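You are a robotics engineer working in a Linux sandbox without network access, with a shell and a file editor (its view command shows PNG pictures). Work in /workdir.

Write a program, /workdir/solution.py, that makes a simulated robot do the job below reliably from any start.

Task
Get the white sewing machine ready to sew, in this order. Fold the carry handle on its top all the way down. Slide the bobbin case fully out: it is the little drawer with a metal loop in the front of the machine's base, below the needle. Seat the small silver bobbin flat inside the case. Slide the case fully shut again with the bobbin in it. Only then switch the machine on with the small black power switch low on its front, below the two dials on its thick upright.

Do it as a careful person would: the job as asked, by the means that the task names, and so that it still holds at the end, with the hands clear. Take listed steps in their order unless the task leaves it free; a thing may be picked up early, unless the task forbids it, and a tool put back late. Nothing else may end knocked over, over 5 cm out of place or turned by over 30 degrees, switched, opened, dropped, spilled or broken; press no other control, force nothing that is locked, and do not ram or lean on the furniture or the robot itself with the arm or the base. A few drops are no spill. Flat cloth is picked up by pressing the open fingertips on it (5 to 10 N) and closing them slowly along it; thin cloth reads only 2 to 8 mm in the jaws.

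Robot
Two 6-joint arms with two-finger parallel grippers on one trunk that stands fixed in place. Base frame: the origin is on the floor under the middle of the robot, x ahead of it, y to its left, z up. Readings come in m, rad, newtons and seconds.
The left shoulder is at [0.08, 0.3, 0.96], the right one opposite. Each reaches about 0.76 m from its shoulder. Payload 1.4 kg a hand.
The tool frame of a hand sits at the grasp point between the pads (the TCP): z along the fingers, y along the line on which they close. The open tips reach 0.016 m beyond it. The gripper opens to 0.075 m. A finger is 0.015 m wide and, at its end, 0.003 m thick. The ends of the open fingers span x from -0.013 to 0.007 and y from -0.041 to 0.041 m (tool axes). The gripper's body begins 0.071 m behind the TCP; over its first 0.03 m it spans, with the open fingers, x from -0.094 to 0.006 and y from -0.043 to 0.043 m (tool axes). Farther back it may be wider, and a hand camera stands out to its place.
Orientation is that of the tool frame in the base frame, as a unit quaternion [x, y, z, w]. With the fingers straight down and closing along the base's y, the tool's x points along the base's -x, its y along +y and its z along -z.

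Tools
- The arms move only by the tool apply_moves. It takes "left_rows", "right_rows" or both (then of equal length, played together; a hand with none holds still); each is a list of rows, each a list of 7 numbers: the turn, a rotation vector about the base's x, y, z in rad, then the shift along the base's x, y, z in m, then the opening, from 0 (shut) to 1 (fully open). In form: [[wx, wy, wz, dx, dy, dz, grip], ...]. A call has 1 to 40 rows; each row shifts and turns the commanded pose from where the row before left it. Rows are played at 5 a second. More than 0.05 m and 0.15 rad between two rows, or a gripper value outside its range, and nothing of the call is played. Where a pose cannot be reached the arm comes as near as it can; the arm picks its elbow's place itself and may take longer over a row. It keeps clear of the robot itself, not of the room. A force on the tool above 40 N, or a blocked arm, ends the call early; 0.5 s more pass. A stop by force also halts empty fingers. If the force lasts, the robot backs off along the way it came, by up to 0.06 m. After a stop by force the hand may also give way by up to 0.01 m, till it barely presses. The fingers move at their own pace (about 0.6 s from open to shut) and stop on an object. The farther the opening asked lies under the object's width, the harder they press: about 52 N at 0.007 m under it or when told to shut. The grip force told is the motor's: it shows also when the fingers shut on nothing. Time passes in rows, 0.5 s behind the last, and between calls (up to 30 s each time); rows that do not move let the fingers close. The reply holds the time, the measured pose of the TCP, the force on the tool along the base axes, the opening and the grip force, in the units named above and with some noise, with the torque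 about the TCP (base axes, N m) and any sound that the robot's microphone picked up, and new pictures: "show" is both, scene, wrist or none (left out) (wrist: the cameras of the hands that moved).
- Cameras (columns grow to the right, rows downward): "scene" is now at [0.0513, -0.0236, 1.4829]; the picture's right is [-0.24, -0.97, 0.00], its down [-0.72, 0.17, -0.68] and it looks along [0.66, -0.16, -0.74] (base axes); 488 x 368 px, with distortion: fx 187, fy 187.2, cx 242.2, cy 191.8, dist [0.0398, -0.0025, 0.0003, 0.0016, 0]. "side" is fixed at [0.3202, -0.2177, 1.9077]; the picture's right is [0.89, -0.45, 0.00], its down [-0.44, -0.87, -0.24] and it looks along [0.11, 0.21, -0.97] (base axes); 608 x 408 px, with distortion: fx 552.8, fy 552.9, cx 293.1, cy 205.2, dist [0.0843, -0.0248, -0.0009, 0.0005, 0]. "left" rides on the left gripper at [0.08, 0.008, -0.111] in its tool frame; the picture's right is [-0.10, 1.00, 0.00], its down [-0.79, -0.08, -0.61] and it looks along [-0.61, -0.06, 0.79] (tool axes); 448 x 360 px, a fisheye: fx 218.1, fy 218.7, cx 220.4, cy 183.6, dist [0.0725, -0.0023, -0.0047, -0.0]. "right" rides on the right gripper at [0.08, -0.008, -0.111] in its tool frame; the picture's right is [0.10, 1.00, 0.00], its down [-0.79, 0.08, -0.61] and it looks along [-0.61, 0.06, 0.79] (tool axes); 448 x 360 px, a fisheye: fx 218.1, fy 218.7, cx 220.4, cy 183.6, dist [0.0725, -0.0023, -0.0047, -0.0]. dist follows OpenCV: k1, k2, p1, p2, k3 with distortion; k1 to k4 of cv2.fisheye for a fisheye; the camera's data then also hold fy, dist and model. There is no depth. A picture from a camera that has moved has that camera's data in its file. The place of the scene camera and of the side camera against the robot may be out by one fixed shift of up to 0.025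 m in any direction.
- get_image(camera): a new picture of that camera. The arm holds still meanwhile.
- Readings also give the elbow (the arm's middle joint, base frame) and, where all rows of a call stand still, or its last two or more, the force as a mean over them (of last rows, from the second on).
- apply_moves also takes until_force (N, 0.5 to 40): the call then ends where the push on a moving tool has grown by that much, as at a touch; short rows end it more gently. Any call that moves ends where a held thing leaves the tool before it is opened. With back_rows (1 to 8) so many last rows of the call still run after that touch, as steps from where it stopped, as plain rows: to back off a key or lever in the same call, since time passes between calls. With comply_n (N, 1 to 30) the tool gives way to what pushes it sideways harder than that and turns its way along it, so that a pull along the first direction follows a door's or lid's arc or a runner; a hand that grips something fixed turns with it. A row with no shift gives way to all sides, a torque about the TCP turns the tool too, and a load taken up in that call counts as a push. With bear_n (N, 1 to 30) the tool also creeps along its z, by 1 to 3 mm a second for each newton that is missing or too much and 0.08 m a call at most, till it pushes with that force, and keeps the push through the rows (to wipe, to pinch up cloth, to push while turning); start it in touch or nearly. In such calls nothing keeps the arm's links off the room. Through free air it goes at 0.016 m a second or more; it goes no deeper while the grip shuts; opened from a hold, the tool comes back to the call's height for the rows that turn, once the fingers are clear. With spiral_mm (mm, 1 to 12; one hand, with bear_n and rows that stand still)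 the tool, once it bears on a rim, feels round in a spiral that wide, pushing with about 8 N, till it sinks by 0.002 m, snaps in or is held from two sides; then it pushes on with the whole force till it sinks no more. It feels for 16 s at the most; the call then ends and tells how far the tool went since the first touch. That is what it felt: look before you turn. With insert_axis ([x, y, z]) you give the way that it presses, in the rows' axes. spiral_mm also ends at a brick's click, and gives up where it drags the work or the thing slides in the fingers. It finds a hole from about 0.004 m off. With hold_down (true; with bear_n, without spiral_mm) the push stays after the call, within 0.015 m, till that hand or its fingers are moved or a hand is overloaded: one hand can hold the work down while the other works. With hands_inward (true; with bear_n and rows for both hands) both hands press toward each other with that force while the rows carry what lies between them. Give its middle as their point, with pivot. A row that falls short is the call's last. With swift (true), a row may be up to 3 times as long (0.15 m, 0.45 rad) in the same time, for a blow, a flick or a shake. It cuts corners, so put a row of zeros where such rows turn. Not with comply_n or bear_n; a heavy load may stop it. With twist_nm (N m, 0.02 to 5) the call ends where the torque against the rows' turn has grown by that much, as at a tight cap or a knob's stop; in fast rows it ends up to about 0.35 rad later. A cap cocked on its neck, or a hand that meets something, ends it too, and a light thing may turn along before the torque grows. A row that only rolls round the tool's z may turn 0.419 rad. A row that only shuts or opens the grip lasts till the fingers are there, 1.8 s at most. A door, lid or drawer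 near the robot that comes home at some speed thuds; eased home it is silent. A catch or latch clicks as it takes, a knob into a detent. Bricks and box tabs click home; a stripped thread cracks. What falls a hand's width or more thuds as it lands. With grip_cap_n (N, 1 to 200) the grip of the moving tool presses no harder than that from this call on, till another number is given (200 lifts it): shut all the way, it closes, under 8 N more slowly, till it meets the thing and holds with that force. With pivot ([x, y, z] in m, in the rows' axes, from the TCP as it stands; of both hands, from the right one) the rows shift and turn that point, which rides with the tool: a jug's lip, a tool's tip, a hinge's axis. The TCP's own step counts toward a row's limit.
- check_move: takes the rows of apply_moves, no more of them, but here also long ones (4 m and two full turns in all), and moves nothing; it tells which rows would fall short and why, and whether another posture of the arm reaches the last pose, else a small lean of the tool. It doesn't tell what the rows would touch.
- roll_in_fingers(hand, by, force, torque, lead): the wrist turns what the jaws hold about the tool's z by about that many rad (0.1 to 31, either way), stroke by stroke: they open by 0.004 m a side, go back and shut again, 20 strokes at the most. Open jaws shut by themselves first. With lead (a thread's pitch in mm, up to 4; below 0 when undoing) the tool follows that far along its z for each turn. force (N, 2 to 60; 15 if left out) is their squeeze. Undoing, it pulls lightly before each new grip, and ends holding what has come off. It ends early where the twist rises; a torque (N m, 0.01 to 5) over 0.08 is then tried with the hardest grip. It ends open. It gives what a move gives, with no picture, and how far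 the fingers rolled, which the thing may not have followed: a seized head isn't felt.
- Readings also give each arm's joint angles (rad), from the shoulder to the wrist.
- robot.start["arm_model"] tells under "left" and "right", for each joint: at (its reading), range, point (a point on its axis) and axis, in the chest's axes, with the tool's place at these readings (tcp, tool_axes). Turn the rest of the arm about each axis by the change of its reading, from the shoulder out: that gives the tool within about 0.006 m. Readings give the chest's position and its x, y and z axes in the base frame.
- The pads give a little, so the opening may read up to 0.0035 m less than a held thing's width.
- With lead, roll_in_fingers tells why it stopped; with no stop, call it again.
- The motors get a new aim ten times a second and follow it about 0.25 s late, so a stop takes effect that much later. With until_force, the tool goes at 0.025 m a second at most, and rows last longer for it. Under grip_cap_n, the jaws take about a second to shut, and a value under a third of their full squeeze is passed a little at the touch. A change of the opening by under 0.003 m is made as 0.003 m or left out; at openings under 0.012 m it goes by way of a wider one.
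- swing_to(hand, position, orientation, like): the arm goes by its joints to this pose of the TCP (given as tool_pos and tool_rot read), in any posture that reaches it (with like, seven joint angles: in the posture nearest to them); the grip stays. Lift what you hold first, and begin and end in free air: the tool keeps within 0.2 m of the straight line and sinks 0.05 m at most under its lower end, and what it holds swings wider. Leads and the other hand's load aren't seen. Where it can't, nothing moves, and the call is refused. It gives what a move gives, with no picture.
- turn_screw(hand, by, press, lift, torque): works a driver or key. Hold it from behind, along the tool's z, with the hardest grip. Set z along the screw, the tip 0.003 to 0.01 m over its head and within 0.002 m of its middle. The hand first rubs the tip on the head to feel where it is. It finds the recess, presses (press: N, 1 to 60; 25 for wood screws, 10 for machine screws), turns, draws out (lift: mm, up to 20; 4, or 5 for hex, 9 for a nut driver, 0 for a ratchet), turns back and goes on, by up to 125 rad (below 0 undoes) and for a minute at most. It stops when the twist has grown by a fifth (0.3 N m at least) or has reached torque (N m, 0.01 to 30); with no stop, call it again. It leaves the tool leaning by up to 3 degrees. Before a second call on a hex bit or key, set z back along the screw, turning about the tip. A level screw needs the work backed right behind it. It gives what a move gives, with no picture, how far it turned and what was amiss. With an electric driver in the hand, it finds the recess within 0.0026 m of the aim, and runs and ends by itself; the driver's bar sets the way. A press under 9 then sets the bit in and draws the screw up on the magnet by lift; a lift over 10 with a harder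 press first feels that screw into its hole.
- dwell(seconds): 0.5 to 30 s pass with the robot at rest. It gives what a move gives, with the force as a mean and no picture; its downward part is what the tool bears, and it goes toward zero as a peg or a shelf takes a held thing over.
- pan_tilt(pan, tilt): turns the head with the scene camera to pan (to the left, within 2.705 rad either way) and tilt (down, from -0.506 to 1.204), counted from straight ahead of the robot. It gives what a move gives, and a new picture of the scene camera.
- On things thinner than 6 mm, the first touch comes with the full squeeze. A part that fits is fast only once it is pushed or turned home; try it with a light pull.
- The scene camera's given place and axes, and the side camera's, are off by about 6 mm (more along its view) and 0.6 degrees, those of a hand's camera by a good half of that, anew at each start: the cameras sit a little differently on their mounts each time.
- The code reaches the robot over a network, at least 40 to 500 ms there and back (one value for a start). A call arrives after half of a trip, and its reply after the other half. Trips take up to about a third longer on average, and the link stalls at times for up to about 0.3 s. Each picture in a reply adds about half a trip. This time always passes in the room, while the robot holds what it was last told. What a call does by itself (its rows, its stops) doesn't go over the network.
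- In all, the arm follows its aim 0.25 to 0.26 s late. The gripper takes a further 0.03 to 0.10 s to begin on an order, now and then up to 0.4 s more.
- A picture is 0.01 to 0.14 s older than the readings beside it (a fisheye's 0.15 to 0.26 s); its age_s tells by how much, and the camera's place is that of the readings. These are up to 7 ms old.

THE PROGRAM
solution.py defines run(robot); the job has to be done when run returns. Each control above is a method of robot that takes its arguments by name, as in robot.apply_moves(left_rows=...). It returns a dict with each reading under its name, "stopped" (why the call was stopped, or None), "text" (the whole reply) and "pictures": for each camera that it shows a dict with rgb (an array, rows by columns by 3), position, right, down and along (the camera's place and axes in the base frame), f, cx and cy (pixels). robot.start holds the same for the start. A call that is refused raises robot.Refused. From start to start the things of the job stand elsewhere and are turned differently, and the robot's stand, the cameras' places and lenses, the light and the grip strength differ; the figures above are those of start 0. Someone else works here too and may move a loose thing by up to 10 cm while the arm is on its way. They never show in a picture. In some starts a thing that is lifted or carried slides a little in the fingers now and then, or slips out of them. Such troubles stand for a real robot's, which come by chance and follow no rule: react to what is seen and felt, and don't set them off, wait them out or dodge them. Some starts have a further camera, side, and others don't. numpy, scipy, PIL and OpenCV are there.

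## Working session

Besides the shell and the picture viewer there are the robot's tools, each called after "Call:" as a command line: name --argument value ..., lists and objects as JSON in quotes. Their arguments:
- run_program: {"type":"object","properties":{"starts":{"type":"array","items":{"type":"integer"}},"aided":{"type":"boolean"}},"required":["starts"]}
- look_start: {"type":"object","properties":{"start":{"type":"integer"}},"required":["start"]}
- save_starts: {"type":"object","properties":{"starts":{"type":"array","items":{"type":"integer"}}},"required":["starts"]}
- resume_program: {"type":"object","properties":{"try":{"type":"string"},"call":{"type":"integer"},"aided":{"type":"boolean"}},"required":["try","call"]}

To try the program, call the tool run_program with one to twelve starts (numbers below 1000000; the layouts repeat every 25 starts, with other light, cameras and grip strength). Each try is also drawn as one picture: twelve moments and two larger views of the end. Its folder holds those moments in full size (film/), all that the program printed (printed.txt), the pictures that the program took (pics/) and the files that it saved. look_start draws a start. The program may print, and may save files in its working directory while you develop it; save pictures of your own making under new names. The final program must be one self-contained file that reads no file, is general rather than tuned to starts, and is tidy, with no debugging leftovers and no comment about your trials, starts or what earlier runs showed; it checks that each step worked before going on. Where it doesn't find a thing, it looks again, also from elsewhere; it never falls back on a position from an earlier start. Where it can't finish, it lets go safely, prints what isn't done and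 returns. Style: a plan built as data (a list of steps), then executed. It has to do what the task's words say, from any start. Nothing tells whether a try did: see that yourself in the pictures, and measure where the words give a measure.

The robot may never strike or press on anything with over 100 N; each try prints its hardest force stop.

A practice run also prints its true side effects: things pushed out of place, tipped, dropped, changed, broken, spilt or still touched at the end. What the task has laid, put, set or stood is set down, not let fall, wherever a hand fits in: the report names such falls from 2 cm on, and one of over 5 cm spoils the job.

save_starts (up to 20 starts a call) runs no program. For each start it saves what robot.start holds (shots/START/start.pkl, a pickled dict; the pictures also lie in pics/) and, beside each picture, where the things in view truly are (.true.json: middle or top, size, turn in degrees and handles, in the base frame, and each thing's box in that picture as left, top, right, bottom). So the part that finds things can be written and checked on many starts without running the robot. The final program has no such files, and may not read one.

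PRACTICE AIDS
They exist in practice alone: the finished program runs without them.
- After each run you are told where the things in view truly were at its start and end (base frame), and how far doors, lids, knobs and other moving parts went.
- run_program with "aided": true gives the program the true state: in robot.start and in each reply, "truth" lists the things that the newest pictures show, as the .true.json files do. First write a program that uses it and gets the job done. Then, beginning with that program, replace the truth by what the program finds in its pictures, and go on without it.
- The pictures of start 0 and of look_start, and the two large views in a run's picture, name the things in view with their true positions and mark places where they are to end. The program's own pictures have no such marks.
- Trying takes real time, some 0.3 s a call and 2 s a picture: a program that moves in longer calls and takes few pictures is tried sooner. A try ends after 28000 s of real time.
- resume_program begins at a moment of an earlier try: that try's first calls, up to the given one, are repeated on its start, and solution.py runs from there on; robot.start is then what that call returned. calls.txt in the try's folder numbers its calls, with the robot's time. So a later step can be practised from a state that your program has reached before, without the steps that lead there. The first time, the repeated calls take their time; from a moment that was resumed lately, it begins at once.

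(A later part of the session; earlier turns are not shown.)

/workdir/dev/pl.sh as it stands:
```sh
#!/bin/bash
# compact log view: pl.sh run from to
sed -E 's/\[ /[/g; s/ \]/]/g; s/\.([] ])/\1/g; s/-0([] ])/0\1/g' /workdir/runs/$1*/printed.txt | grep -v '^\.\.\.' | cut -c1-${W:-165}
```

```bash
cd /workdir; for s in 1 12 23 30; do echo "--- $s"; W=170 dev/pl.sh 013_start$s/../013_start$s/ 2>/dev/null >/dev/null; sed -E 's/\[ /[/g; s/ \]/]/g; s/\.([] ])/\1/g' runs/013_start$s/printed.txt | grep -E "^==|Trouble|check after|STOP|HEARD|Not done|ready|^real|mount|UNPL|Trace|Error" | cut -c1-200; done
```

```text
--- 1
== find the sewing machine 0.0
   mount left 0.99
   mount right 0.84
== fold the carry handle down 6.5
== take the right hand off the handle 31.5
== slide the bobbin case out 34.3
== seat the bobbin in the case 75.4
== slide the bobbin case shut 123.1
      HEARD thud
== take the left hand off the case 159.8
== switch the machine on 162.6
      STOPPED stopped in row 3 (right hand): the force on the tool passed its limit at 40 N (the readings are from after the stop); the commanded pose is now the measured one
Trouble with 'switch the machine on': the right hand was stopped: stopped in row 3 (right hand): the force on the tool passed its limit at 40 N (the readings are from after the stop); the commanded po
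== take the right hand off the switch 213.4
The sewing machine is ready to sew.
real 446 sim 217.0 | H85.0 C0.0 P0.01 B[-142  -57   39]0 M[0.58, -0.028]-45.0
--- 12
== find the sewing machine 0.0
   mount left 0.98
   mount right 0.89
== fold the carry handle down 6.4
== take the right hand off the handle 30.7
== slide the bobbin case out 33.5
== seat the bobbin in the case 73.5
116 look 0.91 27 d[0 0 0][0 0 0] now[-434.2 -45.3 105.2] UNPLACED
119 look 0.76 10 d[0 0 0][0 0 0] now[-436.9 -44.8 64.6] UNPLACED
121 look 0.82 10 d[0 0 0][0 0 0] now[-435.4 -44 38.9] UNPLACED
130 look 0.76 10 d[0 0 0][0 0 0] now[-436.7 -44.6 31.7] UNPLACED
== slide the bobbin case shut 126.2
      HEARD thud
== take the left hand off the case 163.2
== switch the machine on 165.9
== take the right hand off the switch 194.8
The sewing machine is ready to sew.
real 421 sim 198.4 | H85.0 C0.0 P0.01 B[-137  -58   39]0 M[0.58, -0.028]-45.0
--- 23
== find the sewing machine 0.0
   mount left 0.99
   mount right 0.8
== fold the carry handle down 7.2
== take the right hand off the handle 34.0
== slide the bobbin case out 37.0
== seat the bobbin in the case 79.8
87 look 0.92 29 d[0 0 0][0 0 0] now[-440.6 -85.3 111.6] UNPLACED
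93 look 0.82 26 d[0 0 0][0 0 0] now[-446.9 -82.8 104.4] UNPLACED
96 look 0.94 26 d[0 0 0][0 0 0] now[-447.8 -81.3 61.8] UNPLACED
99 look 0.77 22 d[0 0 0][0 0 0] now[-445.3 -81.6 36.4] UNPLACED
107 look 0.62 7 d[0 0 0][0 0 0] now[-447.5 -82.4 31.7] UNPLACED
Trouble with 'seat the bobbin in the case': the left hand was stopped: out of reach
Trouble with 'get clear': the left hand was stopped: out of reach
Trouble with 'seat the bobbin in the case': the left hand was stopped: out of reach
Trouble with 'get clear': the left hand was stopped: out of reach
Trouble with 'seat the bobbin in the case': the left hand was stopped: out of reach
Trouble with 'get clear': the left hand was stopped: out of reach
Trouble with 'seat the bobbin in the case': the left hand was stopped: out of reach
Trouble with 'get clear': the left hand was stopped: out of reach
Trouble with 'seat the bobbin in the case': the left hand was stopped: out of reach
Trouble with 'get clear': the left hand was stopped: out of reach
Trouble with 'seat the bobbin in the case': the left hand was stopped: out of reach
Trouble with 'get clear': the left hand was stopped: out of reach
Trouble with 'seat the bobbin in the case': the left hand was stopped: out of reach
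Trouble with 'get clear': the left hand was stopped: out of reach
Trouble with 'seat the bobbin in the case': the left hand was stopped: out of reach
Trouble with 'get clear': the left hand was stopped: out of reach
== lay the bobbin down 211.8
== take the left hand away 230.4
== take the right hand away 232.8
Not done: seat the bobbin in the case; slide the bobbin case shut; take the left hand off the case; switch the machine on; take the right hand off the switch.
real 476 sim 234.2 | H85.0 C0.052 P0.0 B[-367  -21    6]0 M[0.651, -0.099]-45.0
--- 30
== find the sewing machine 0.0
   mount left 0.97
   mount right 0.92
== fold the carry handle down 6.6
== take the right hand off the handle 32.0
== slide the bobbin case out 35.0
== seat the bobbin in the case 72.6
90 look 0.92 28 d[0 0 0][0 0 0] now[-362.6 -57.1 65.8] UNPLACED
93 look 0.90 28 d[0 0 0][0 0 0] now[-363.3 -57.6 38.1] UNPLACED
101 look 0.80 13 d[0 0 0][0 0 0] now[-366.6 -57.7 33] UNPLACED
== slide the bobbin case shut 123.0
== take the left hand off the case 158.6
== switch the machine on 161.4
      STOPPED stopped in row 6 (right hand): the force on the tool passed its limit at 41 N (the readings are from after the stop); the commanded pose is now the measured one
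Trouble with 'switch the machine on': the right hand was stopped: stopped in row 6 (right hand): the force on the tool passed its limit at 41 N (the readings are from after the stop); the commanded po
== take the right hand off the switch 213.5
The sewing machine is ready to sew.
real 437 sim 217.2 | H85.0 C0.0 P0.01 B[-139  -56   39]0 M[0.58, -0.028]-45.0
```

```bash
cd /workdir && cat > dev/pl.sh <<'EOF'
#!/bin/bash
# compact log view: pl.sh run_startN
sed -E 's/\[ +/[/g; s/ +\]/]/g; s/\.([] ])/\1/g; s/-0([] ])/0\1/g; s/  +/ /g' /workdir/runs/$1/printed.txt | grep -v '^\.\.\.' | cut -c1-${W:-165}
EOF
W=135 dev/pl.sh 013_start23 | sed -n '/seat the bobbin in the case [0-9]/,$p' | uniq -c | sed 's/^ *1 //' | head -70
```

```text
== seat the bobbin in the case 79.8
84 look 0.71 238 d[0 0 0.1][0 0 0] now[-143.2 -162.1 75.5]
 spot None | H85.0 C0.052 P0.0 B[-445 -82 6]0 M[0.651, -0.099]-45.0
86 travel l at[-440.6 -85.3 111.6] miss[3.4 -1.3 1.6][0.4 -0.3 0.3] F[0.1 0.5 -1.6] w0.0198 | H85.0 C0.052 P0.0 B[-445 -82 6]0 M[0.651,
87 look 0.92 29 d[0 0 0][0 0 0] now[-440.6 -85.3 111.6] UNPLACED
 spot [-445.7 -81 4.4] tilt 2 like 0.97 | H85.0 C0.052 P0.0 B[-445 -82 6]0 M[0.651, -0.099]-45.0
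88 open l at[-442 -84.8 110.9] F[0.3 0.3 -1.7] w0.0357 | H85.0 C0.052 P0.0 B[-445 -82 6]0 M[0.651, -0.099]-45.0
 short the arm would meet the robot's body; sh
92 travel l at[-446.9 -82.8 104.4] miss[-0.3 -1.7 0.4][0.1 -0.1 0.1] F[-0.1 0.4 0.5] w0.0357 | H85.0 C0.052 P0.0 B[-445 -82 6]0 M[0.651
93 look 0.82 26 d[0 0 0][0 0 0] now[-446.9 -82.8 104.4] UNPLACED
 fit [-445.9 -80.9 3.2] tilt 2 like 0.97 from [-445.7 -81 4.4] | H85.0 C0.052 P0.0 B[-445 -82 6]0 M[0.651, -0.099]-45.0
95 guide l at[-447.8 -81.3 61.8] miss[-0.8 -0.2 -1][0.1 -0.1 -0.2] F[0.5 0.4 -2.6] w0.0357 | H85.0 C0.052 P0.0 B[-445 -82 6]0 M[0.651, 
96 look 0.94 26 d[0 0 0][0 0 0] now[-447.8 -81.3 61.8] UNPLACED
 fit [-444.9 -81.2 1.9] tilt 3 like 0.97 from [-445.9 -80.9 3.2] | H85.0 C0.052 P0.0 B[-445 -82 6]0 M[0.651, -0.099]-45.0
98 guide l at[-445.3 -81.6 36.4] miss[0.6 -0.2 0.9][0.1 -0.1 0] F[0.8 0.3 -4] w0.0357 | H85.0 C0.052 P0.0 B[-445 -82 6]0 M[0.651, -0.09
99 look 0.77 22 d[0 0 0][0 0 0] now[-445.3 -81.6 36.4] UNPLACED
 fit [-443.6 -81.9 0.6] tilt 2 like 0.96 from [-444.9 -81.2 1.9] | H85.0 C0.052 P0.0 B[-445 -82 6]0 M[0.651, -0.099]-45.0
104 touch l at[-444.8 -81.7 14.3] miss[-0.2 0.4 2.7][0.1 -0.1 0.1] F[2.4 0 -10.7] w0.0357 | H85.0 C0.052 P0.0 B[-445 -82 6]0 M[0.651, -
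105 open l at[-444.2 -81 14.3] F[2.5 -0.1 -11.4] w0.0194 | H85.0 C0.052 P0.0 B[-445 -82 6]0 M[0.651, -0.099]-45.0
107 look 0.62 7 d[0 0 0][0 0 0] now[-447.5 -82.4 31.7] UNPLACED
 fit [-443.8 -82.1 15.6] tilt 4 like 0.97 from [-446.6 -82.2 22.1] | H85.0 C0.052 P0.0 B[-450 -82 23]1 M[0.651, -0.099]-45.0
109 travel l at[-204.4 -133.2 49.5] miss[-0.6 0.1 4.7][-0.3 -0.4 0.6] F[0.1 0.2 0] w0.019 | H85.0 C0.052 P0.0 B[-206 -131 40]9 M[0.651,
111 travel l at[-188.2 -124.7 83.8] miss[0.5 -3.5 5][-0.1 -0.5 0.2] F[0.3 0.7 -1.2] w0.019 | H85.0 C0.052 P0.0 B[-190 -125 75]10 M[0.65
112 look 0.75 206 d[0.8 -2.6 1.6][0.2 0.1 -0.2] now[-187.5 -127.3 85.4]
114 guide l at[-178.6 -115.1 79.1] miss[0.1 0.2 0.3][0.2 -0.1 -0.2] F[0.1 0.4 -0.7] w0.019 | H85.0 C0.052 P0.0 B[-181 -113 68]10 M[0.65
115 look 0.78 206 d[-0.1 0.2 -0.2][0 0 -0.1] now[-178.8 -114.9 78.9]
 apply_moves left hand out of reach, approached as far as the arm can row 1 (row 1: the arm can't take that pose from this posture; sho
Trouble with 'seat the bobbin in the case': the left hand was stopped: out of reach
 apply_moves left hand out of reach, approached as far as the arm can row 2 (row 2: the arm can't take that pose from this posture; sho
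Trouble with 'get clear': the left hand was stopped: out of reach
124 look 0.77 235 d[-0.3 0.9 -0.5][0.1 0 0] now[-161.5 -114.2 79.7]
 fit [-156.1 -111.8 62.2] tilt 11 like 0.97 from [-157.8 -112 63.7] | H85.0 C0.052 P0.0 B[-163 -112 69]10 M[0.651, -0.099]-45.0
126 travel l at[-191 -119.8 74.3] miss[-0.4 1.7 -6.1][0 0.9 -0.3] F[0.3 -0.3 -0.4] w0.019 | H85.0 C0.052 P0.0 B[-194 -116 63]10 M[0.651
127 look 0.80 190 d[0.2 1.7 -0.4][-0.1 0.1 0.2] now[-190.7 -118.1 73.9]
130 guide l at[-180.3 -116 78.7] miss[0.2 -0.5 -1.7][0.1 0.4 0.2] F[0.1 0.2 -0.6] w0.019 | H85.0 C0.052 P0.0 B[-182 -116 69]10 M[0.651,
131 look 0.78 214 d[0.5 -1.9 1.6][0 -0.2 -0.2] now[-179.8 -117.8 80.3]
 apply_moves left hand out of reach, approached as far as the arm can row 1 (row 1: the arm can't take that pose from this posture; sho
Trouble with 'seat the bobbin in the case': the left hand was stopped: out of reach
 apply_moves left hand out of reach, approached as far as the arm can row 2 (row 2: the arm can't take that pose from this posture; sho
Trouble with 'get clear': the left hand was stopped: out of reach
140 look 0.74 233 d[-0.5 0.1 -1.1][0 0 0] now[-163.1 -118 85.7]
 fit [-157.3 -115.5 68.1] tilt 12 like 0.97 from [-157.6 -115.5 68.3] | H85.0 C0.052 P0.0 B[-165 -116 75]10 M[0.651, -0.099]-45.0
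142 travel l at[-191 -119.3 74.5] miss[-0.2 2.2 -6.2][0 0.9 -0.3] F[0.3 -0.4 -0.3] w0.019 | H85.0 C0.052 P0.0 B[-194 -115 63]10 M[0.651
143 look 0.80 186 d[0.1 1.7 -0.2][0 0.2 0.2] now[-191 -117.6 74.3]
146 guide l at[-181.2 -116 80.2] miss[-0.4 -0.5 -0.5][-0.1 -0.1 0.3] F[-0.1 0.3 -0.6] w0.019 | H85.0 C0.052 P0.0 B[-184 -116 70]10 M[0.
147 look 0.80 212 d[0.1 -1.9 0.8][0 -0.1 -0.2] now[-181.1 -117.9 81]
 apply_moves left hand out of reach, approached as far as the arm can row 1 (row 1: the arm can't take that pose from this posture; sho
Trouble with 'seat the bobbin in the case': the left hand was stopped: out of reach
 apply_moves left hand out of reach, approached as far as the arm can row 2 (row 2: the arm can't take that pose from this posture; sho
Trouble with 'get clear': the left hand was stopped: out of reach
156 look 0.72 230 d[-0.3 1 -0.8][0 -0.1 0.1] now[-162.4 -117.5 91.2]
 fit [-156.3 -114.9 73.3] tilt 12 like 0.97 from [-156.5 -115 73.6] | H85.0 C0.052 P0.0 B[-165 -115 80]10 M[0.651, -0.099]-45.0
158 travel l at[-191.7 -119.5 74.9] miss[-0.7 2 -6][-0.1 0.4 -0.2] F[-0.5 -0.5 2.2] w0.019 | H85.0 C0.052 P0.0 B[-194 -117 63]10 M[0.65
159 look 0.80 189 d[-0.2 1.1 -0.6][0 0.3 0.2] now[-191.9 -118.4 74.3]
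162 guide l at[-180.4 -115.8 81.2] miss[0.7 -0.2 0.3][0.1 0 0.3] F[-0.3 0.2 0.1] w0.019 | H85.0 C0.052 P0.0 B[-182 -116 71]10 M[0.651, 
163 look 0.77 210 d[0.2 -2.6 0.9][-0.1 -0.1 -0.3] now[-180.1 -118.4 82.1]
 apply_moves left hand out of reach, approached as far as the arm can row 1 (row 1: the arm can't take that pose from this posture; sho
Trouble with 'seat the bobbin in the case': the left hand was stopped: out of reach
 apply_moves left hand out of reach, approached as far as the arm can row 2 (row 2: the arm can't take that pose from this posture; sho
Trouble with 'get clear': the left hand was stopped: out of reach
172 look 0.75 231 d[-0.2 0.8 -0.7][0.1 -0.1 -0.1] now[-165.7 -117.6 81.5]
 fit [-159.7 -115.1 63.2] tilt 11 like 0.97 from [-159.9 -115 63.5] | H85.0 C0.052 P0.0 B[-168 -116 71]10 M[0.651, -0.099]-45.0
174 travel l at[-192.3 -119.3 74.9] miss[-1.2 2.2 -6.3][0.1 0.9 -0.3] F[0 -0.5 0.7] w0.019 | H85.0 C0.052 P0.0 B[-194 -115 64]10 M[0.65
175 look 0.80 184 d[0.2 1.9 0.1][0 0.1 0.3] now[-192.1 -117.4 74.9]
178 guide l at[-181.4 -115.5 79.4] miss[-0.2 0 -1.7][-0.1 0.2 0] F[-0.1 0.1 -0.6] w0.019 | H85.0 C0.052 P0.0 B[-184 -116 70]10 M[0.651,
179 look 0.78 211 d[0.8 -2.6 1.6][0 -0.3 -0.3] now[-180.6 -118.1 81.1]
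 apply_moves left hand out of reach, approached as far as the arm can row 1 (row 1: the arm can't take that pose from this posture; sho
Trouble with 'seat the bobbin in the case': the left hand was stopped: out of reach
 apply_moves left hand out of reach, approached as far as the arm can row 2 (row 2: the arm can't take that pose from this posture; sho
Trouble with 'get clear': the left hand was stopped: out of reach
```

```bash
cd /workdir && for s in 1 30 12; do W=150 dev/pl.sh 013_start$s | sed -n '/== switch the machine/,$p' | grep -v "look" | sed -E 's/H85.0 C-?0.0 //; s/B\[.*\]0 //; s/w0.0 //' | cut -c1-110| head -$([ $s = 1 ] && echo 40 || echo 22); done
```

```text
== switch the machine on 162.6
178 open r at[31.4 -280.3 141.4] F[-0.1 0.3 -0.6] | P0.0 M[0.58, -0.028]-45.0
180 travel r at[124.6 -141.4 131.9] miss[-0.4 -6.4 1.9][-0.2 0.3 -0.5] F[2.3 3.3 -2] | P0.0 M[0.58, -0.028]-45
 read knob_edges -0.5
183 travel r at[132.4 -125.8 99.2] miss[-1.9 -0.9 1.4][-0.4 0.1 0] F[1 1.5 0.1] | P0.0 M[0.58, -0.028]-45.0
187 guide r at[133.6 -104.4 97.5] miss[-0.8 0.6 -0.2][-0.1 0.3 0] F[1.8 3.5 -0.8] | P0.0 M[0.58, -0.028]-45.0
191 guide r at[133.2 -85.2 97.6] miss[-1.2 -0.2 -0.2][0.1 0.2 -0.3] F[2.7 5 -1.4] | P0.0 M[0.58, -0.028]-45.0
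192 press2.0 r at[140.7 -89.2 98.4] miss[7.6 -4.2 0.6][-0.1 -0.2 -2] F[0.7 0.2 0.1] | P0.0 M[0.58, -0.028]-45.
194 press3.0 r at[141 -88.6 98.9] miss[2.6 -3.7 1.1][-0.2 -0.3 -1.6] F[3.8 2.5 -0.4] | P0.0 M[0.58, -0.028]-45
196 press4.0 r at[140.6 -87.8 99.3] miss[0.9 -2.8 1.5][0.1 0 -1] F[5.6 3 -0.7] | P0.0001 M[0.58, -0.028]-45.0
198 press5.0 r at[140.7 -87.3 100.3] miss[1.1 -2.4 2.5][0.1 -0.1 -0.5] F[6.7 2.9 -0.6] | P0.0008 M[0.58, -0.02
200 press6.0 r at[146.1 -90.1 100.9] miss[5.9 -5.2 3.2][0.1 -0.2 -1.6] F[7.2 3.2 -0.5] | P0.007 M[0.58, -0.028
202 press6.0 r at[175.2 -104.8 106.7] miss[28.7 -19.8 8.9][0.5 -1.4 -6.5] F[5.3 6.2 -1.1] | P0.01 M[0.58, -0.0
204 press6.0 r at[206.4 -105.2 113.8] miss[31.3 -20.2 16][1.4 -2 -7.8] F[3.4 4.1 -1] | P0.01 M[0.58, -0.028]-4
206 press6.0 r at[241.8 -105.7 115.9] miss[32.4 -20.7 18.1][1.4 -2.2 -8.1] F[1.8 2.1 -0.6] | P0.01 M[0.58, -0.
208 press6.0 r at[265.7 -107.3 112.9] miss[24 -22.3 15.1][0.6 -3.6 -8.5] F[7.2 7.8 -2.5] | P0.01 M[0.58, -0.02
 STOPPED stopped in row 3 (right hand): the force on the tool passed its limit at 40 N (the readings are from 
Trouble with 'switch the machine on': the right hand was stopped: stopped in row 3 (right hand): the force on 
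214 open r at[277.5 -105.9 110.2] F[-0.1 -0.2 0] | P0.01 M[0.58, -0.028]-45.0
216 travel r at[125.9 -138.5 122] miss[0.9 -3.5 -8][-0.9 0.3 0] F[-2.7 -2.6 2.4] | P0.01 M[0.58, -0.028]-45.0
 read knob_edges 9.5
219 travel r at[141.9 -125.8 98.7] miss[-2 -0.9 0.9][-0.5 0.5 -0.1] F[0.7 1 0.4] | P0.01 M[0.58, -0.028]-45.0
225 guide r at[143.7 -104.7 94.7] miss[-0.1 0.2 -3.1][-0.6 0.2 0] F[0 0.3 0.2] | P0.01 M[0.58, -0.028]-45.0
229 guide r at[143.2 -85.6 98.6] miss[-0.6 -0.6 0.9][0.1 -0.2 0.2] F[2.6 4.8 -1.2] | P0.01 M[0.58, -0.028]-45.
230 press2.0 r at[150.8 -90.1 99] miss[7.6 -5.1 1.3][0 -0.4 -1.8] F[1.8 1.8 -0.4] | P0.01 M[0.58, -0.028]-45.0
235 travel r at[125 -137.9 121.4] miss[0 -2.9 -8.6][-0.8 0.4 0] F[-2.2 -2.2 2] | P0.01 M[0.58, -0.028]-45.0
 read knob_edges 10.0
== take the right hand off the switch 213.4
238 travel r at[31 -277.8 139.3] miss[1 2.2 -0.7][-0.1 -0.4 0.4] F[-0.5 -0.9 1.3] | P0.01 M[0.58, -0.028]-45.0
The sewing machine is ready to sew.
real 446 sim 217.0 | P0.01 M[0.58, -0.028]-45.0



== switch the machine on 161.4
173 open r at[30.4 -279.8 140.3] F[-0.3 -0.7 0.9] | P0.0 M[0.58, -0.028]-45.0
175 travel r at[123.5 -138.6 128.3] miss[-1.5 -3.6 -1.7][-0.2 0.9 -0.3] F[1.7 2.2 -1.1] | P0.0 M[0.58, -0.028]
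 read knob_edges -0.5
178 travel r at[132.9 -125.5 98.7] miss[-1.4 -0.5 0.9][-0.2 0.3 -0.2] F[0.2 0.3 0.2] | P0.0 M[0.58, -0.028]-45
181 guide r at[134.5 -105.5 98.3] miss[0.1 -0.5 0.6][0.3 -0.3 0.2] F[1.8 3.5 -0.8] | P0.0 M[0.58, -0.028]-45.0
185 guide r at[133.7 -85.1 97.1] miss[-0.6 -0.2 -0.7][-0.1 0.2 0.3] F[1.7 3.2 -0.9] | P0.0 M[0.58, -0.028]-45.
186 press2.0 r at[142.3 -89.5 99.2] miss[8.5 -4.5 1.4][0 -0.4 -1.8] F[1.1 1 -0.1] | P0.0 M[0.58, -0.028]-45.0
188 press3.0 r at[140.9 -86.6 100.1] miss[1.6 -1.6 2.3][0.3 -0.4 -0.8] F[3.4 1.2 -0.4] | P0.0 M[0.58, -0.028]-
190 press4.0 r at[140.5 -86.1 101.3] miss[0.8 -1.1 3.5][0.4 -0.3 -0.4] F[4.8 1.5 -0.4] | P0.0001 M[0.58, -0.02
192 press5.0 r at[140.2 -85.7 100.1] miss[0.4 -0.8 2.3][0.4 -0.1 -0.4] F[5.7 1.1 -0.4] | P0.0001 M[0.58, -0.02
194 press6.0 r at[140.6 -85.9 99.5] miss[0.7 -1 1.8][0.5 0.1 -0.6] F[6.5 0.7 -0.3] | P0.0001 M[0.58, -0.028]-4
196 press7.0 r at[140.6 -86.1 99.8] miss[0.6 -1.1 2][0.6 0.1 -0.4] F[8.1 1.5 -0.5] | P0.0002 M[0.58, -0.028]-4
198 press8.0 r at[140.4 -85.8 99.3] miss[0.4 -0.8 1.5][0.4 0 -0.5] F[8.8 0.8 -0.4] | P0.0002 M[0.58, -0.028]-4
200 press9.0 r at[140.7 -86.2 99.3] miss[0.6 -1.2 1.6][0.5 0.4 -0.5] F[10.2 1.5 -0.3] | P0.0005 M[0.58, -0.028
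202 press10.0r at[145 -88.8 99] miss[4.6 -3.8 1.2][0.5 -0.1 -1.2] F[11.3 2.6 -0.7] | P0.0053 M[0.58, -0.028]-4
204 press10.0r at[150.1 -88 102.7] miss[5.1 -3 4.9][1 -0.3 -1.6] F[10.4 1.3 -0.6] | P0.01 M[0.58, -0.028]-45.0
206 press10.0r at[203.9 -116.5 113.5] miss[54 -31.6 15.7][1.5 -2.4 -11.7] F[2.3 2 -0.3] | P0.01 M[0.58, -0.028
208 press10.0r at[261.6 -121.2 121.2] miss[55 -36.2 23.4][2 -2.9 -13.4] F[1.6 1.8 -0.3] | P0.01 M[0.58, -0.028
 STOPPED stopped in row 6 (right hand): the force on the tool passed its limit at 41 N (the readings are from 
Trouble with 'switch the machine on': the right hand was stopped: stopped in row 6 (right hand): the force on 
214 open r at[299.2 -126.3 113.4] F[0.2 0.1 0] | P0.01 M[0.58, -0.028]-45.0
== switch the machine on 165.9
205 open r at[31.6 -279.1 143.1] F[0.1 1 -1.7] | P0.0 M[0.58, -0.028]-45.0
207 travel r at[125.2 -138 133.2] miss[0.2 -3 3.2][0 0.2 0] F[1.4 2 -1.1] | P0.0 M[0.58, -0.028]-45.0
 read knob_edges -0.5
210 travel r at[132.8 -124.4 99.6] miss[-1.6 0.6 1.8][-0.4 0.4 -0.4] F[-0.7 -1.4 1] | P0.0 M[0.58, -0.028]-45.
213 guide r at[135 -106.1 98.7] miss[0.6 -1.2 1][0.4 -0.1 0.3] F[1.6 3.1 -0.9] | P0.0 M[0.58, -0.028]-45.0
217 guide r at[134.2 -85.6 98.1] miss[-0.2 -0.6 0.3][0.2 0.1 -0.1] F[1.4 2.7 -0.7] | P0.0 M[0.58, -0.028]-45.0
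218 press2.0 r at[142.1 -90.1 98.2] miss[7.9 -5.2 0.4][-0.1 -0.2 -1.8] F[1.6 1.8 -0.3] | P0.0 M[0.58, -0.028]-
220 press3.0 r at[141.1 -86.3 99.5] miss[1.9 -1.3 1.7][-0.1 -0.1 -0.9] F[2.6 -0.1 0.3] | P0.0 M[0.58, -0.028]-
222 press4.0 r at[140.4 -85.3 99] miss[0.8 -0.3 1.2][-0.2 -0.1 -0.5] F[3.7 -0.7 0.4] | P0.0001 M[0.58, -0.028]
224 press5.0 r at[140.5 -85.4 98.9] miss[0.5 -0.4 1.1][0 0 -0.5] F[5 -0.2 0.2] | P0.0001 M[0.58, -0.028]-45.0
226 press6.0 r at[140.4 -85.5 98.1] miss[0.4 -0.5 0.3][-0.3 0 -0.5] F[6 -0.4 0.4] | P0.0002 M[0.58, -0.028]-45
228 press7.0 r at[144 -87.8 98.6] miss[3.9 -2.8 0.9][-0.3 -0.2 -0.9] F[7.4 1.2 0] | P0.0039 M[0.58, -0.028]-45
230 press7.0 r at[148.6 -89.8 99] miss[4.8 -4.8 1.3][-0.3 -0.1 -1.4] F[8.2 3 -0.4] | P0.0088 M[0.58, -0.028]-4
232 press7.0 r at[150.3 -86.6 101.2] miss[1.7 -1.6 3.4][0 -0.2 -1] F[7.4 0.8 0] | P0.01 M[0.58, -0.028]-45.0
234 press8.0 r at[150.4 -86.9 101.5] miss[0.5 -1.9 3.8][-0.1 0 -1] F[9 1.6 0] | P0.01 M[0.58, -0.028]-45.0
239 travel r at[125 -138.2 122.2] miss[0 -3.2 -7.8][-0.6 0.4 0.1] F[-2.5 -2.7 2.4] | P0.01 M[0.58, -0.028]-45.
 read knob_edges 10.0
== take the right hand off the switch 194.8
242 travel r at[31.9 -276.6 140.2] miss[1.9 3.4 0.2][-0.1 -0.6 0.4] F[-0.4 -0.8 0.9] | P0.01 M[0.58, -0.028]-4
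The sewing machine is ready to sew.
real 421 sim 198.4 | P0.01 M[0.58, -0.028]-45.0
```

```bash
cd /workdir && ls && cat dev/mk.sh && wc -l src/*.py
```

```text
__pycache__
dev
pics
runs
shots
solution.py
src
src_v1
start0
#!/bin/bash
cd /workdir; cat src/[1-8]*.py dev/dbg.py dev/$1.py > solution.py; python3 -m py_compile solution.py
   75 src/10_geometry.py
  265 src/20_vision.py
  138 src/25_things.py
  201 src/27_find.py
  249 src/30_hand.py
  389 src/40_steps.py
   58 src/50_plan.py
 1375 total
```

```bash
cd /workdir && cat src/10_geometry.py src/30_hand.py
```

```text
import itertools
from typing import Callable, NamedTuple

import cv2
import numpy as np
from scipy.optimize import least_squares
from scipy.spatial.transform import Rotation

X, Y, Z = np.eye(3)


# ---------------------------------------------------------------- geometry

def vec(*values):
    return np.array(values, float)


def norm(v):
    return np.linalg.norm(v, axis=-1)


def unit(v):
    return v / np.maximum(np.linalg.norm(v, axis=-1, keepdims=True), 1e-12)


def dot(a, b):
    return np.sum(a * b, axis=-1)


def turn(rotvec):
    return Rotation.from_rotvec(rotvec).as_matrix()


def turn_between(start, end):
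    return Rotation.from_matrix(end @ start.T).as_rotvec()


class Pose(NamedTuple):
    rot: np.ndarray
    pos: np.ndarray

    def __matmul__(self, other):
        return Pose(self.rot @ other.rot, self.rot @ other.pos + self.pos)

    def inverse(self):
        return Pose(self.rot.T, -self.rot.T @ self.pos)

    def apply(self, points):
        return points @ self.rot.T + self.pos

    def shifted(self, shift):
        return Pose(self.rot, self.pos + shift)

    def nudged(self, twist, about):
        """Turned by twist[:3] about a point, then shifted by twist[3:]."""
        rot = turn(twist[:3])
        return Pose(rot @ self.rot, rot @ (self.pos - about) + about + twist[3:])

    def twist_to(self, other):
        return np.r_[turn_between(self.rot, other.rot), other.pos - self.pos]

    def toward(self, other, share):
        return self.nudged(share * self.twist_to(other), self.pos)


ORIGIN = Pose(np.eye(3), np.zeros(3))


def aim(heading, pitch, roll=0.0, lean=0.0):
    """Tool orientation, in degrees: fingers pitched from straight down toward
    the heading, rolled about themselves and leant over about the heading."""
    heading, pitch, roll, lean = np.radians([heading, pitch, roll, lean])
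    down = np.diag([-1.0, 1.0, -1.0])
    return turn(heading * Z) @ turn(lean * X) @ turn(-pitch * Y) @ down @ turn(roll * Z)


# ---------------------------------------------------------------- the robot

JOINT_STIFFNESS = vec(80, 80, 80, 10, 10, 10)         # N m per rad
JOINT_FRICTION = vec(0.35, 1.0, 0.6, 0.1, 0.1, 0.06)  # N m
DETOURS = [vec(0, 0, 0)] + [size * way for size in (0.025, 0.05, 0.08, 0.12) for way in (-Y, -X, Z, -X - Y)]


class Failed(Exception):
    """A step could not be done."""


class Sight(NamedTuple):
    view: View
    camera: Pose
    placed: bool


class Hand:
    """One arm. Poses are those of the TCP in the machine's frame, as its camera
    has shown them to be; the readings only carry them from look to look."""

    def __init__(self, cell, name):
        self.cell, self.robot, self.name = cell, cell.robot, name
        self.grip = min(self.opening() / FULL_OPENING, 1.0)
        self.mount = self.reading().inverse() @ View(self.robot.start["pictures"][name]).pose
        self.command = None
        self.forget()

    def forget(self):
        self.turn_error, self.shift_error, self.last_placed = np.eye(3), np.zeros(3), None

    def reads(self, what):
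        return self.cell.state[f"{self.name}_{what}"]

    def reading(self):
        return Pose(Rotation.from_quat(self.reads("tool_rot")).as_matrix(), vec(*self.reads("tool_pos")))

    def opening(self):
        return self.reads("width")

    def true_pose(self, reading):
        read = self.cell.machine.inverse() @ reading
        return Pose(self.turn_error @ read.rot, read.pos + self.shift_error)

    def read_pose(self, pose):
        return self.cell.machine @ Pose(self.turn_error.T @ pose.rot, pose.pos - self.shift_error)

    def pose(self):
        return self.true_pose(self.reading())

    def aimed(self):
        return self.true_pose(self.command)

    def chest(self):
        state = self.cell.state
        return self.cell.machine.inverse() @ Pose(np.array(state["chest axes"]).T, vec(*state["chest position"]))

    def joints(self, change):
        """Axes and points of the joints and the TCP's pose by the arm's model, after a change of the joints."""
        model = self.robot.start["arm_model"][self.name]
        moving = np.any(model["axis"], axis=1)
        angles = np.subtract(self.reads("joint angles"), model["at"])[moving] + change
        link, axes, points = self.chest(), [], []
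        for axis, point, angle in zip(np.array(model["axis"])[moving], np.array(model["point"])[moving], angles):
            axes.append(link.rot @ axis)
            points.append(link.apply(point))
            link = link @ ORIGIN.nudged(np.r_[axis * angle, 0, 0, 0], point)
        return np.array(axes), np.array(points), link @ ORIGIN.shifted(model["tcp"])

    def heading_to(self, point):
        """The heading in degrees from the shoulder to a point."""
        x, y, _ = point - self.joints(0)[1][0]
        return np.degrees(np.arctan2(y, x))

    def jacobian(self, change=0):
        """The TCP's turn and shift for a turn of each joint."""
        axes, points, tool = self.joints(change)
        return np.vstack([axes.T, np.cross(axes, tool.pos - points).T])

    def pose_after(self, change):
        here = self.pose()
        return here.nudged(self.joints(0)[2].twist_to(self.joints(change)[2]), here.pos)

    def change_for(self, pose):
        """The change of the joints that brings the hand to a pose nearby."""
        change = np.zeros(len(JOINT_STIFFNESS))
        for _ in range(3):
            change += np.linalg.lstsq(self.jacobian(change), self.pose_after(change).twist_to(pose), rcond=0.01)[0]
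        return change

    def force(self):
        """What the fingers push with, from how far the soft joints trail their command."""
        torque = JOINT_STIFFNESS * self.change_for(self.aimed())
        return np.linalg.lstsq((self.jacobian()[3:] / JOINT_FRICTION).T, torque / JOINT_FRICTION, rcond=None)[0]

    # -- moving

    def anchor(self):
        """Makes the place where the arm stands its command."""
        self.command = self.reading()
        self.cell.state = self.robot.swing_to(hand=self.name, position=self.reads("tool_pos"),
                                              orientation=self.reads("tool_rot"), like=self.reads("joint angles"))

    def steps(self, poses):
        stops = [self.command, *map(self.read_pose, poses)]
        return [start.twist_to(end) for start, end in zip(stops, stops[1:])]

    def listed(self, rows):
        return {self.name + "_rows": [[*map(float, row), self.grip] for row in rows]}

    def can_reach(self, *poses):
        reply = self.robot.check_move(**self.listed(self.steps(poses)))
        return not any("would fall short" in key for key in reply)

    def play(self, rows, **options):
        for first in range(0, len(rows), 40):
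            part = rows[first:first + 40]
            self.cell.state = state = self.robot.apply_moves(**self.listed(part), **options)
            if state["stopped"] or any("out of reach" in key for key in state):
                self.anchor()
                raise Failed(f"the {self.name} hand was stopped: {state['stopped'] or 'out of reach'}")
            for row in part:
                self.command = self.command.nudged(row, self.command.pos)

    def move(self, *poses, speed=0.15):
        rows = []
        for step in self.steps(poses):
            count = int(max(1, np.ceil(norm(step[3:]) * 5 / speed), np.ceil(norm(step[:3]) / 0.12)))
            rows += [step / count] * count
        self.play(rows)

    def route(self, target):
        """Poses that lead to the target clear of the machine and the robot, or None."""
        start, opening = self.pose(), self.opening()
        margin = min(0.025, clearance(start, opening), clearance(target, opening)) - 0.002
        for detour in DETOURS:
            stops = [start, *(start.toward(target, share).shifted(detour) for share in (0.25, 0.75)), target]
            if all(clearance(a.toward(b, share), opening) > margin
                   for a, b in zip(stops, stops[1:]) for share in np.linspace(1, 0, 6, endpoint=False)):
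                if self.can_reach(*stops[1:]):
                    return stops[1:]
        return None

    def try_travel(self, *targets):
        """Goes through free air to the first of the targets that it can get to, if any."""
        for target in targets:
            route = self.route(target)
            if route:
                self.move(*route)
                return target
        return None

    def travel(self, *targets):
        target = self.try_travel(*targets)
        if not target:
            raise Failed(f"the {self.name} hand has no clear way")
        return target

    def guide(self, target, tolerance=0.0015, limit=7.0):
        """Leads the soft joints along a straight line, by what they still fall
        short of it, till the hand is there or presses on something."""
        back = self.pose().pos - target.pos
        count = int(np.ceil(norm(back) / 0.01))
        for left in [*np.linspace(1, 0, count + 1)[1:], 0, 0, 0]:
            miss = self.pose().twist_to(target.shifted(left * back))
            arrived = not left and norm(miss[3:]) < tolerance and norm(miss[:3]) < 0.03
            if arrived or dot(self.force(), unit(miss[3:])) > limit:
                return
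            self.move(self.aimed().nudged(miss, self.aimed().pos), speed=0.05)

    def touch_down(self, target):
        """Lowers the hand onto a pose till it is felt to rest, which may be a little higher or lower."""
        stalled = 0.0
        while True:
            miss = self.pose().twist_to(target)
            height = -miss[5]
            if height < -0.01 or stalled > (0.005 if height < 0.008 else 0.02):
                return
            step = np.clip(height - 0.006, 0.004, 0.008)
            self.move(self.aimed().nudged(np.r_[0.7 * miss[:5], -step], self.aimed().pos), speed=0.04)
            sunk = height + target.pos[2] - self.pose().pos[2]
            stalled = stalled + step - sunk if sunk < 0.6 * step else 0.0

    def press(self, pose, force, at=np.zeros(3), speed=0.05):
        """Commands what makes the hand, at this pose, push with this force at a point of the tool."""
        change = self.change_for(pose)
        torque = self.jacobian(change).T @ np.r_[np.cross(pose.rot @ at, force), force]
        self.move(self.pose_after(change + torque / JOINT_STIFFNESS), speed=speed)

    def set_opening(self, width, force=200):
        self.grip = float(np.clip(width / FULL_OPENING, 0, 1))
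        self.play([np.zeros(6)] * 2, grip_cap_n=force)

    # -- looking

    def picture(self):
        return View(self.robot.get_image(camera=self.name)["pictures"][self.name])

    def fit_mount(self):
        """Finds how the camera sits on the hand, from the open fingers' outline."""
        view, model = self.picture(), finger_model(self.opening())
        fit = best_fit(fit_camera(view, model, self.mount, [0.004] * 3 + [0.003] * 3, self.mount.pos, start=start)
                       for start in spread_starts(0, 0.004))
        if fit.share > 0.6:
            self.mount = fit.camera
        return fit.share > 0.6

    def leeway(self):
        """How far the pose may have drifted since the last look: turn and shift."""
        if self.last_placed is None:
            return 0.05, 0.018
        angle, distance = norm(self.last_placed.twist_to(self.reading()).reshape(2, 3))
        return min(0.018 + 0.02 * angle + 0.08 * distance, 0.05), min(0.004 + 0.02 * distance, 0.009)

    def glance(self):
        """Takes a picture and corrects the hand's pose by the machine, if that shows in it."""
        view = self.picture()
        for hull in hand_hulls(self.opening()):
            view.cover(self.mount.inverse().apply(hull))
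        tool, model, leeway = self.pose(), machine_model(self.cell.case_out), self.leeway()
        fit = best_fit(fit_camera(view, model, tool @ self.mount, np.repeat(leeway, 3), tool.pos, start=start)
                       for start in spread_starts(*leeway))
        placed = fit.share > 0.48 and fit.support > 30
        if placed:
            seen, read = fit.camera @ self.mount.inverse(), self.cell.machine.inverse() @ self.reading()
            self.turn_error, self.shift_error = seen.rot @ read.rot.T, seen.pos - read.pos
            self.last_placed = self.reading()
        return Sight(view, self.pose() @ self.mount, placed)

    def look(self):
        for _ in range(2):
            sight = self.glance()
            if sight.placed:
                return sight
        raise Failed(f"the {self.name} camera does not see the machine where it should be")


class Cell:
    """The robot and what it knows of its work."""

    def __init__(self, robot):
        self.robot, self.state = robot, robot.start
        self.machine = None    # its pose in the base frame
        self.case_out = None   # how far the bobbin case was last seen to be out
        self.specks = []       # places on the table where the head saw something like the bobbin
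        self.bobbin = None     # where it last lay, in the machine's frame
        self.held = None       # how it sits in the left hand, in the tool frame
        self.left, self.right = Hand(self, "left"), Hand(self, "right")
```

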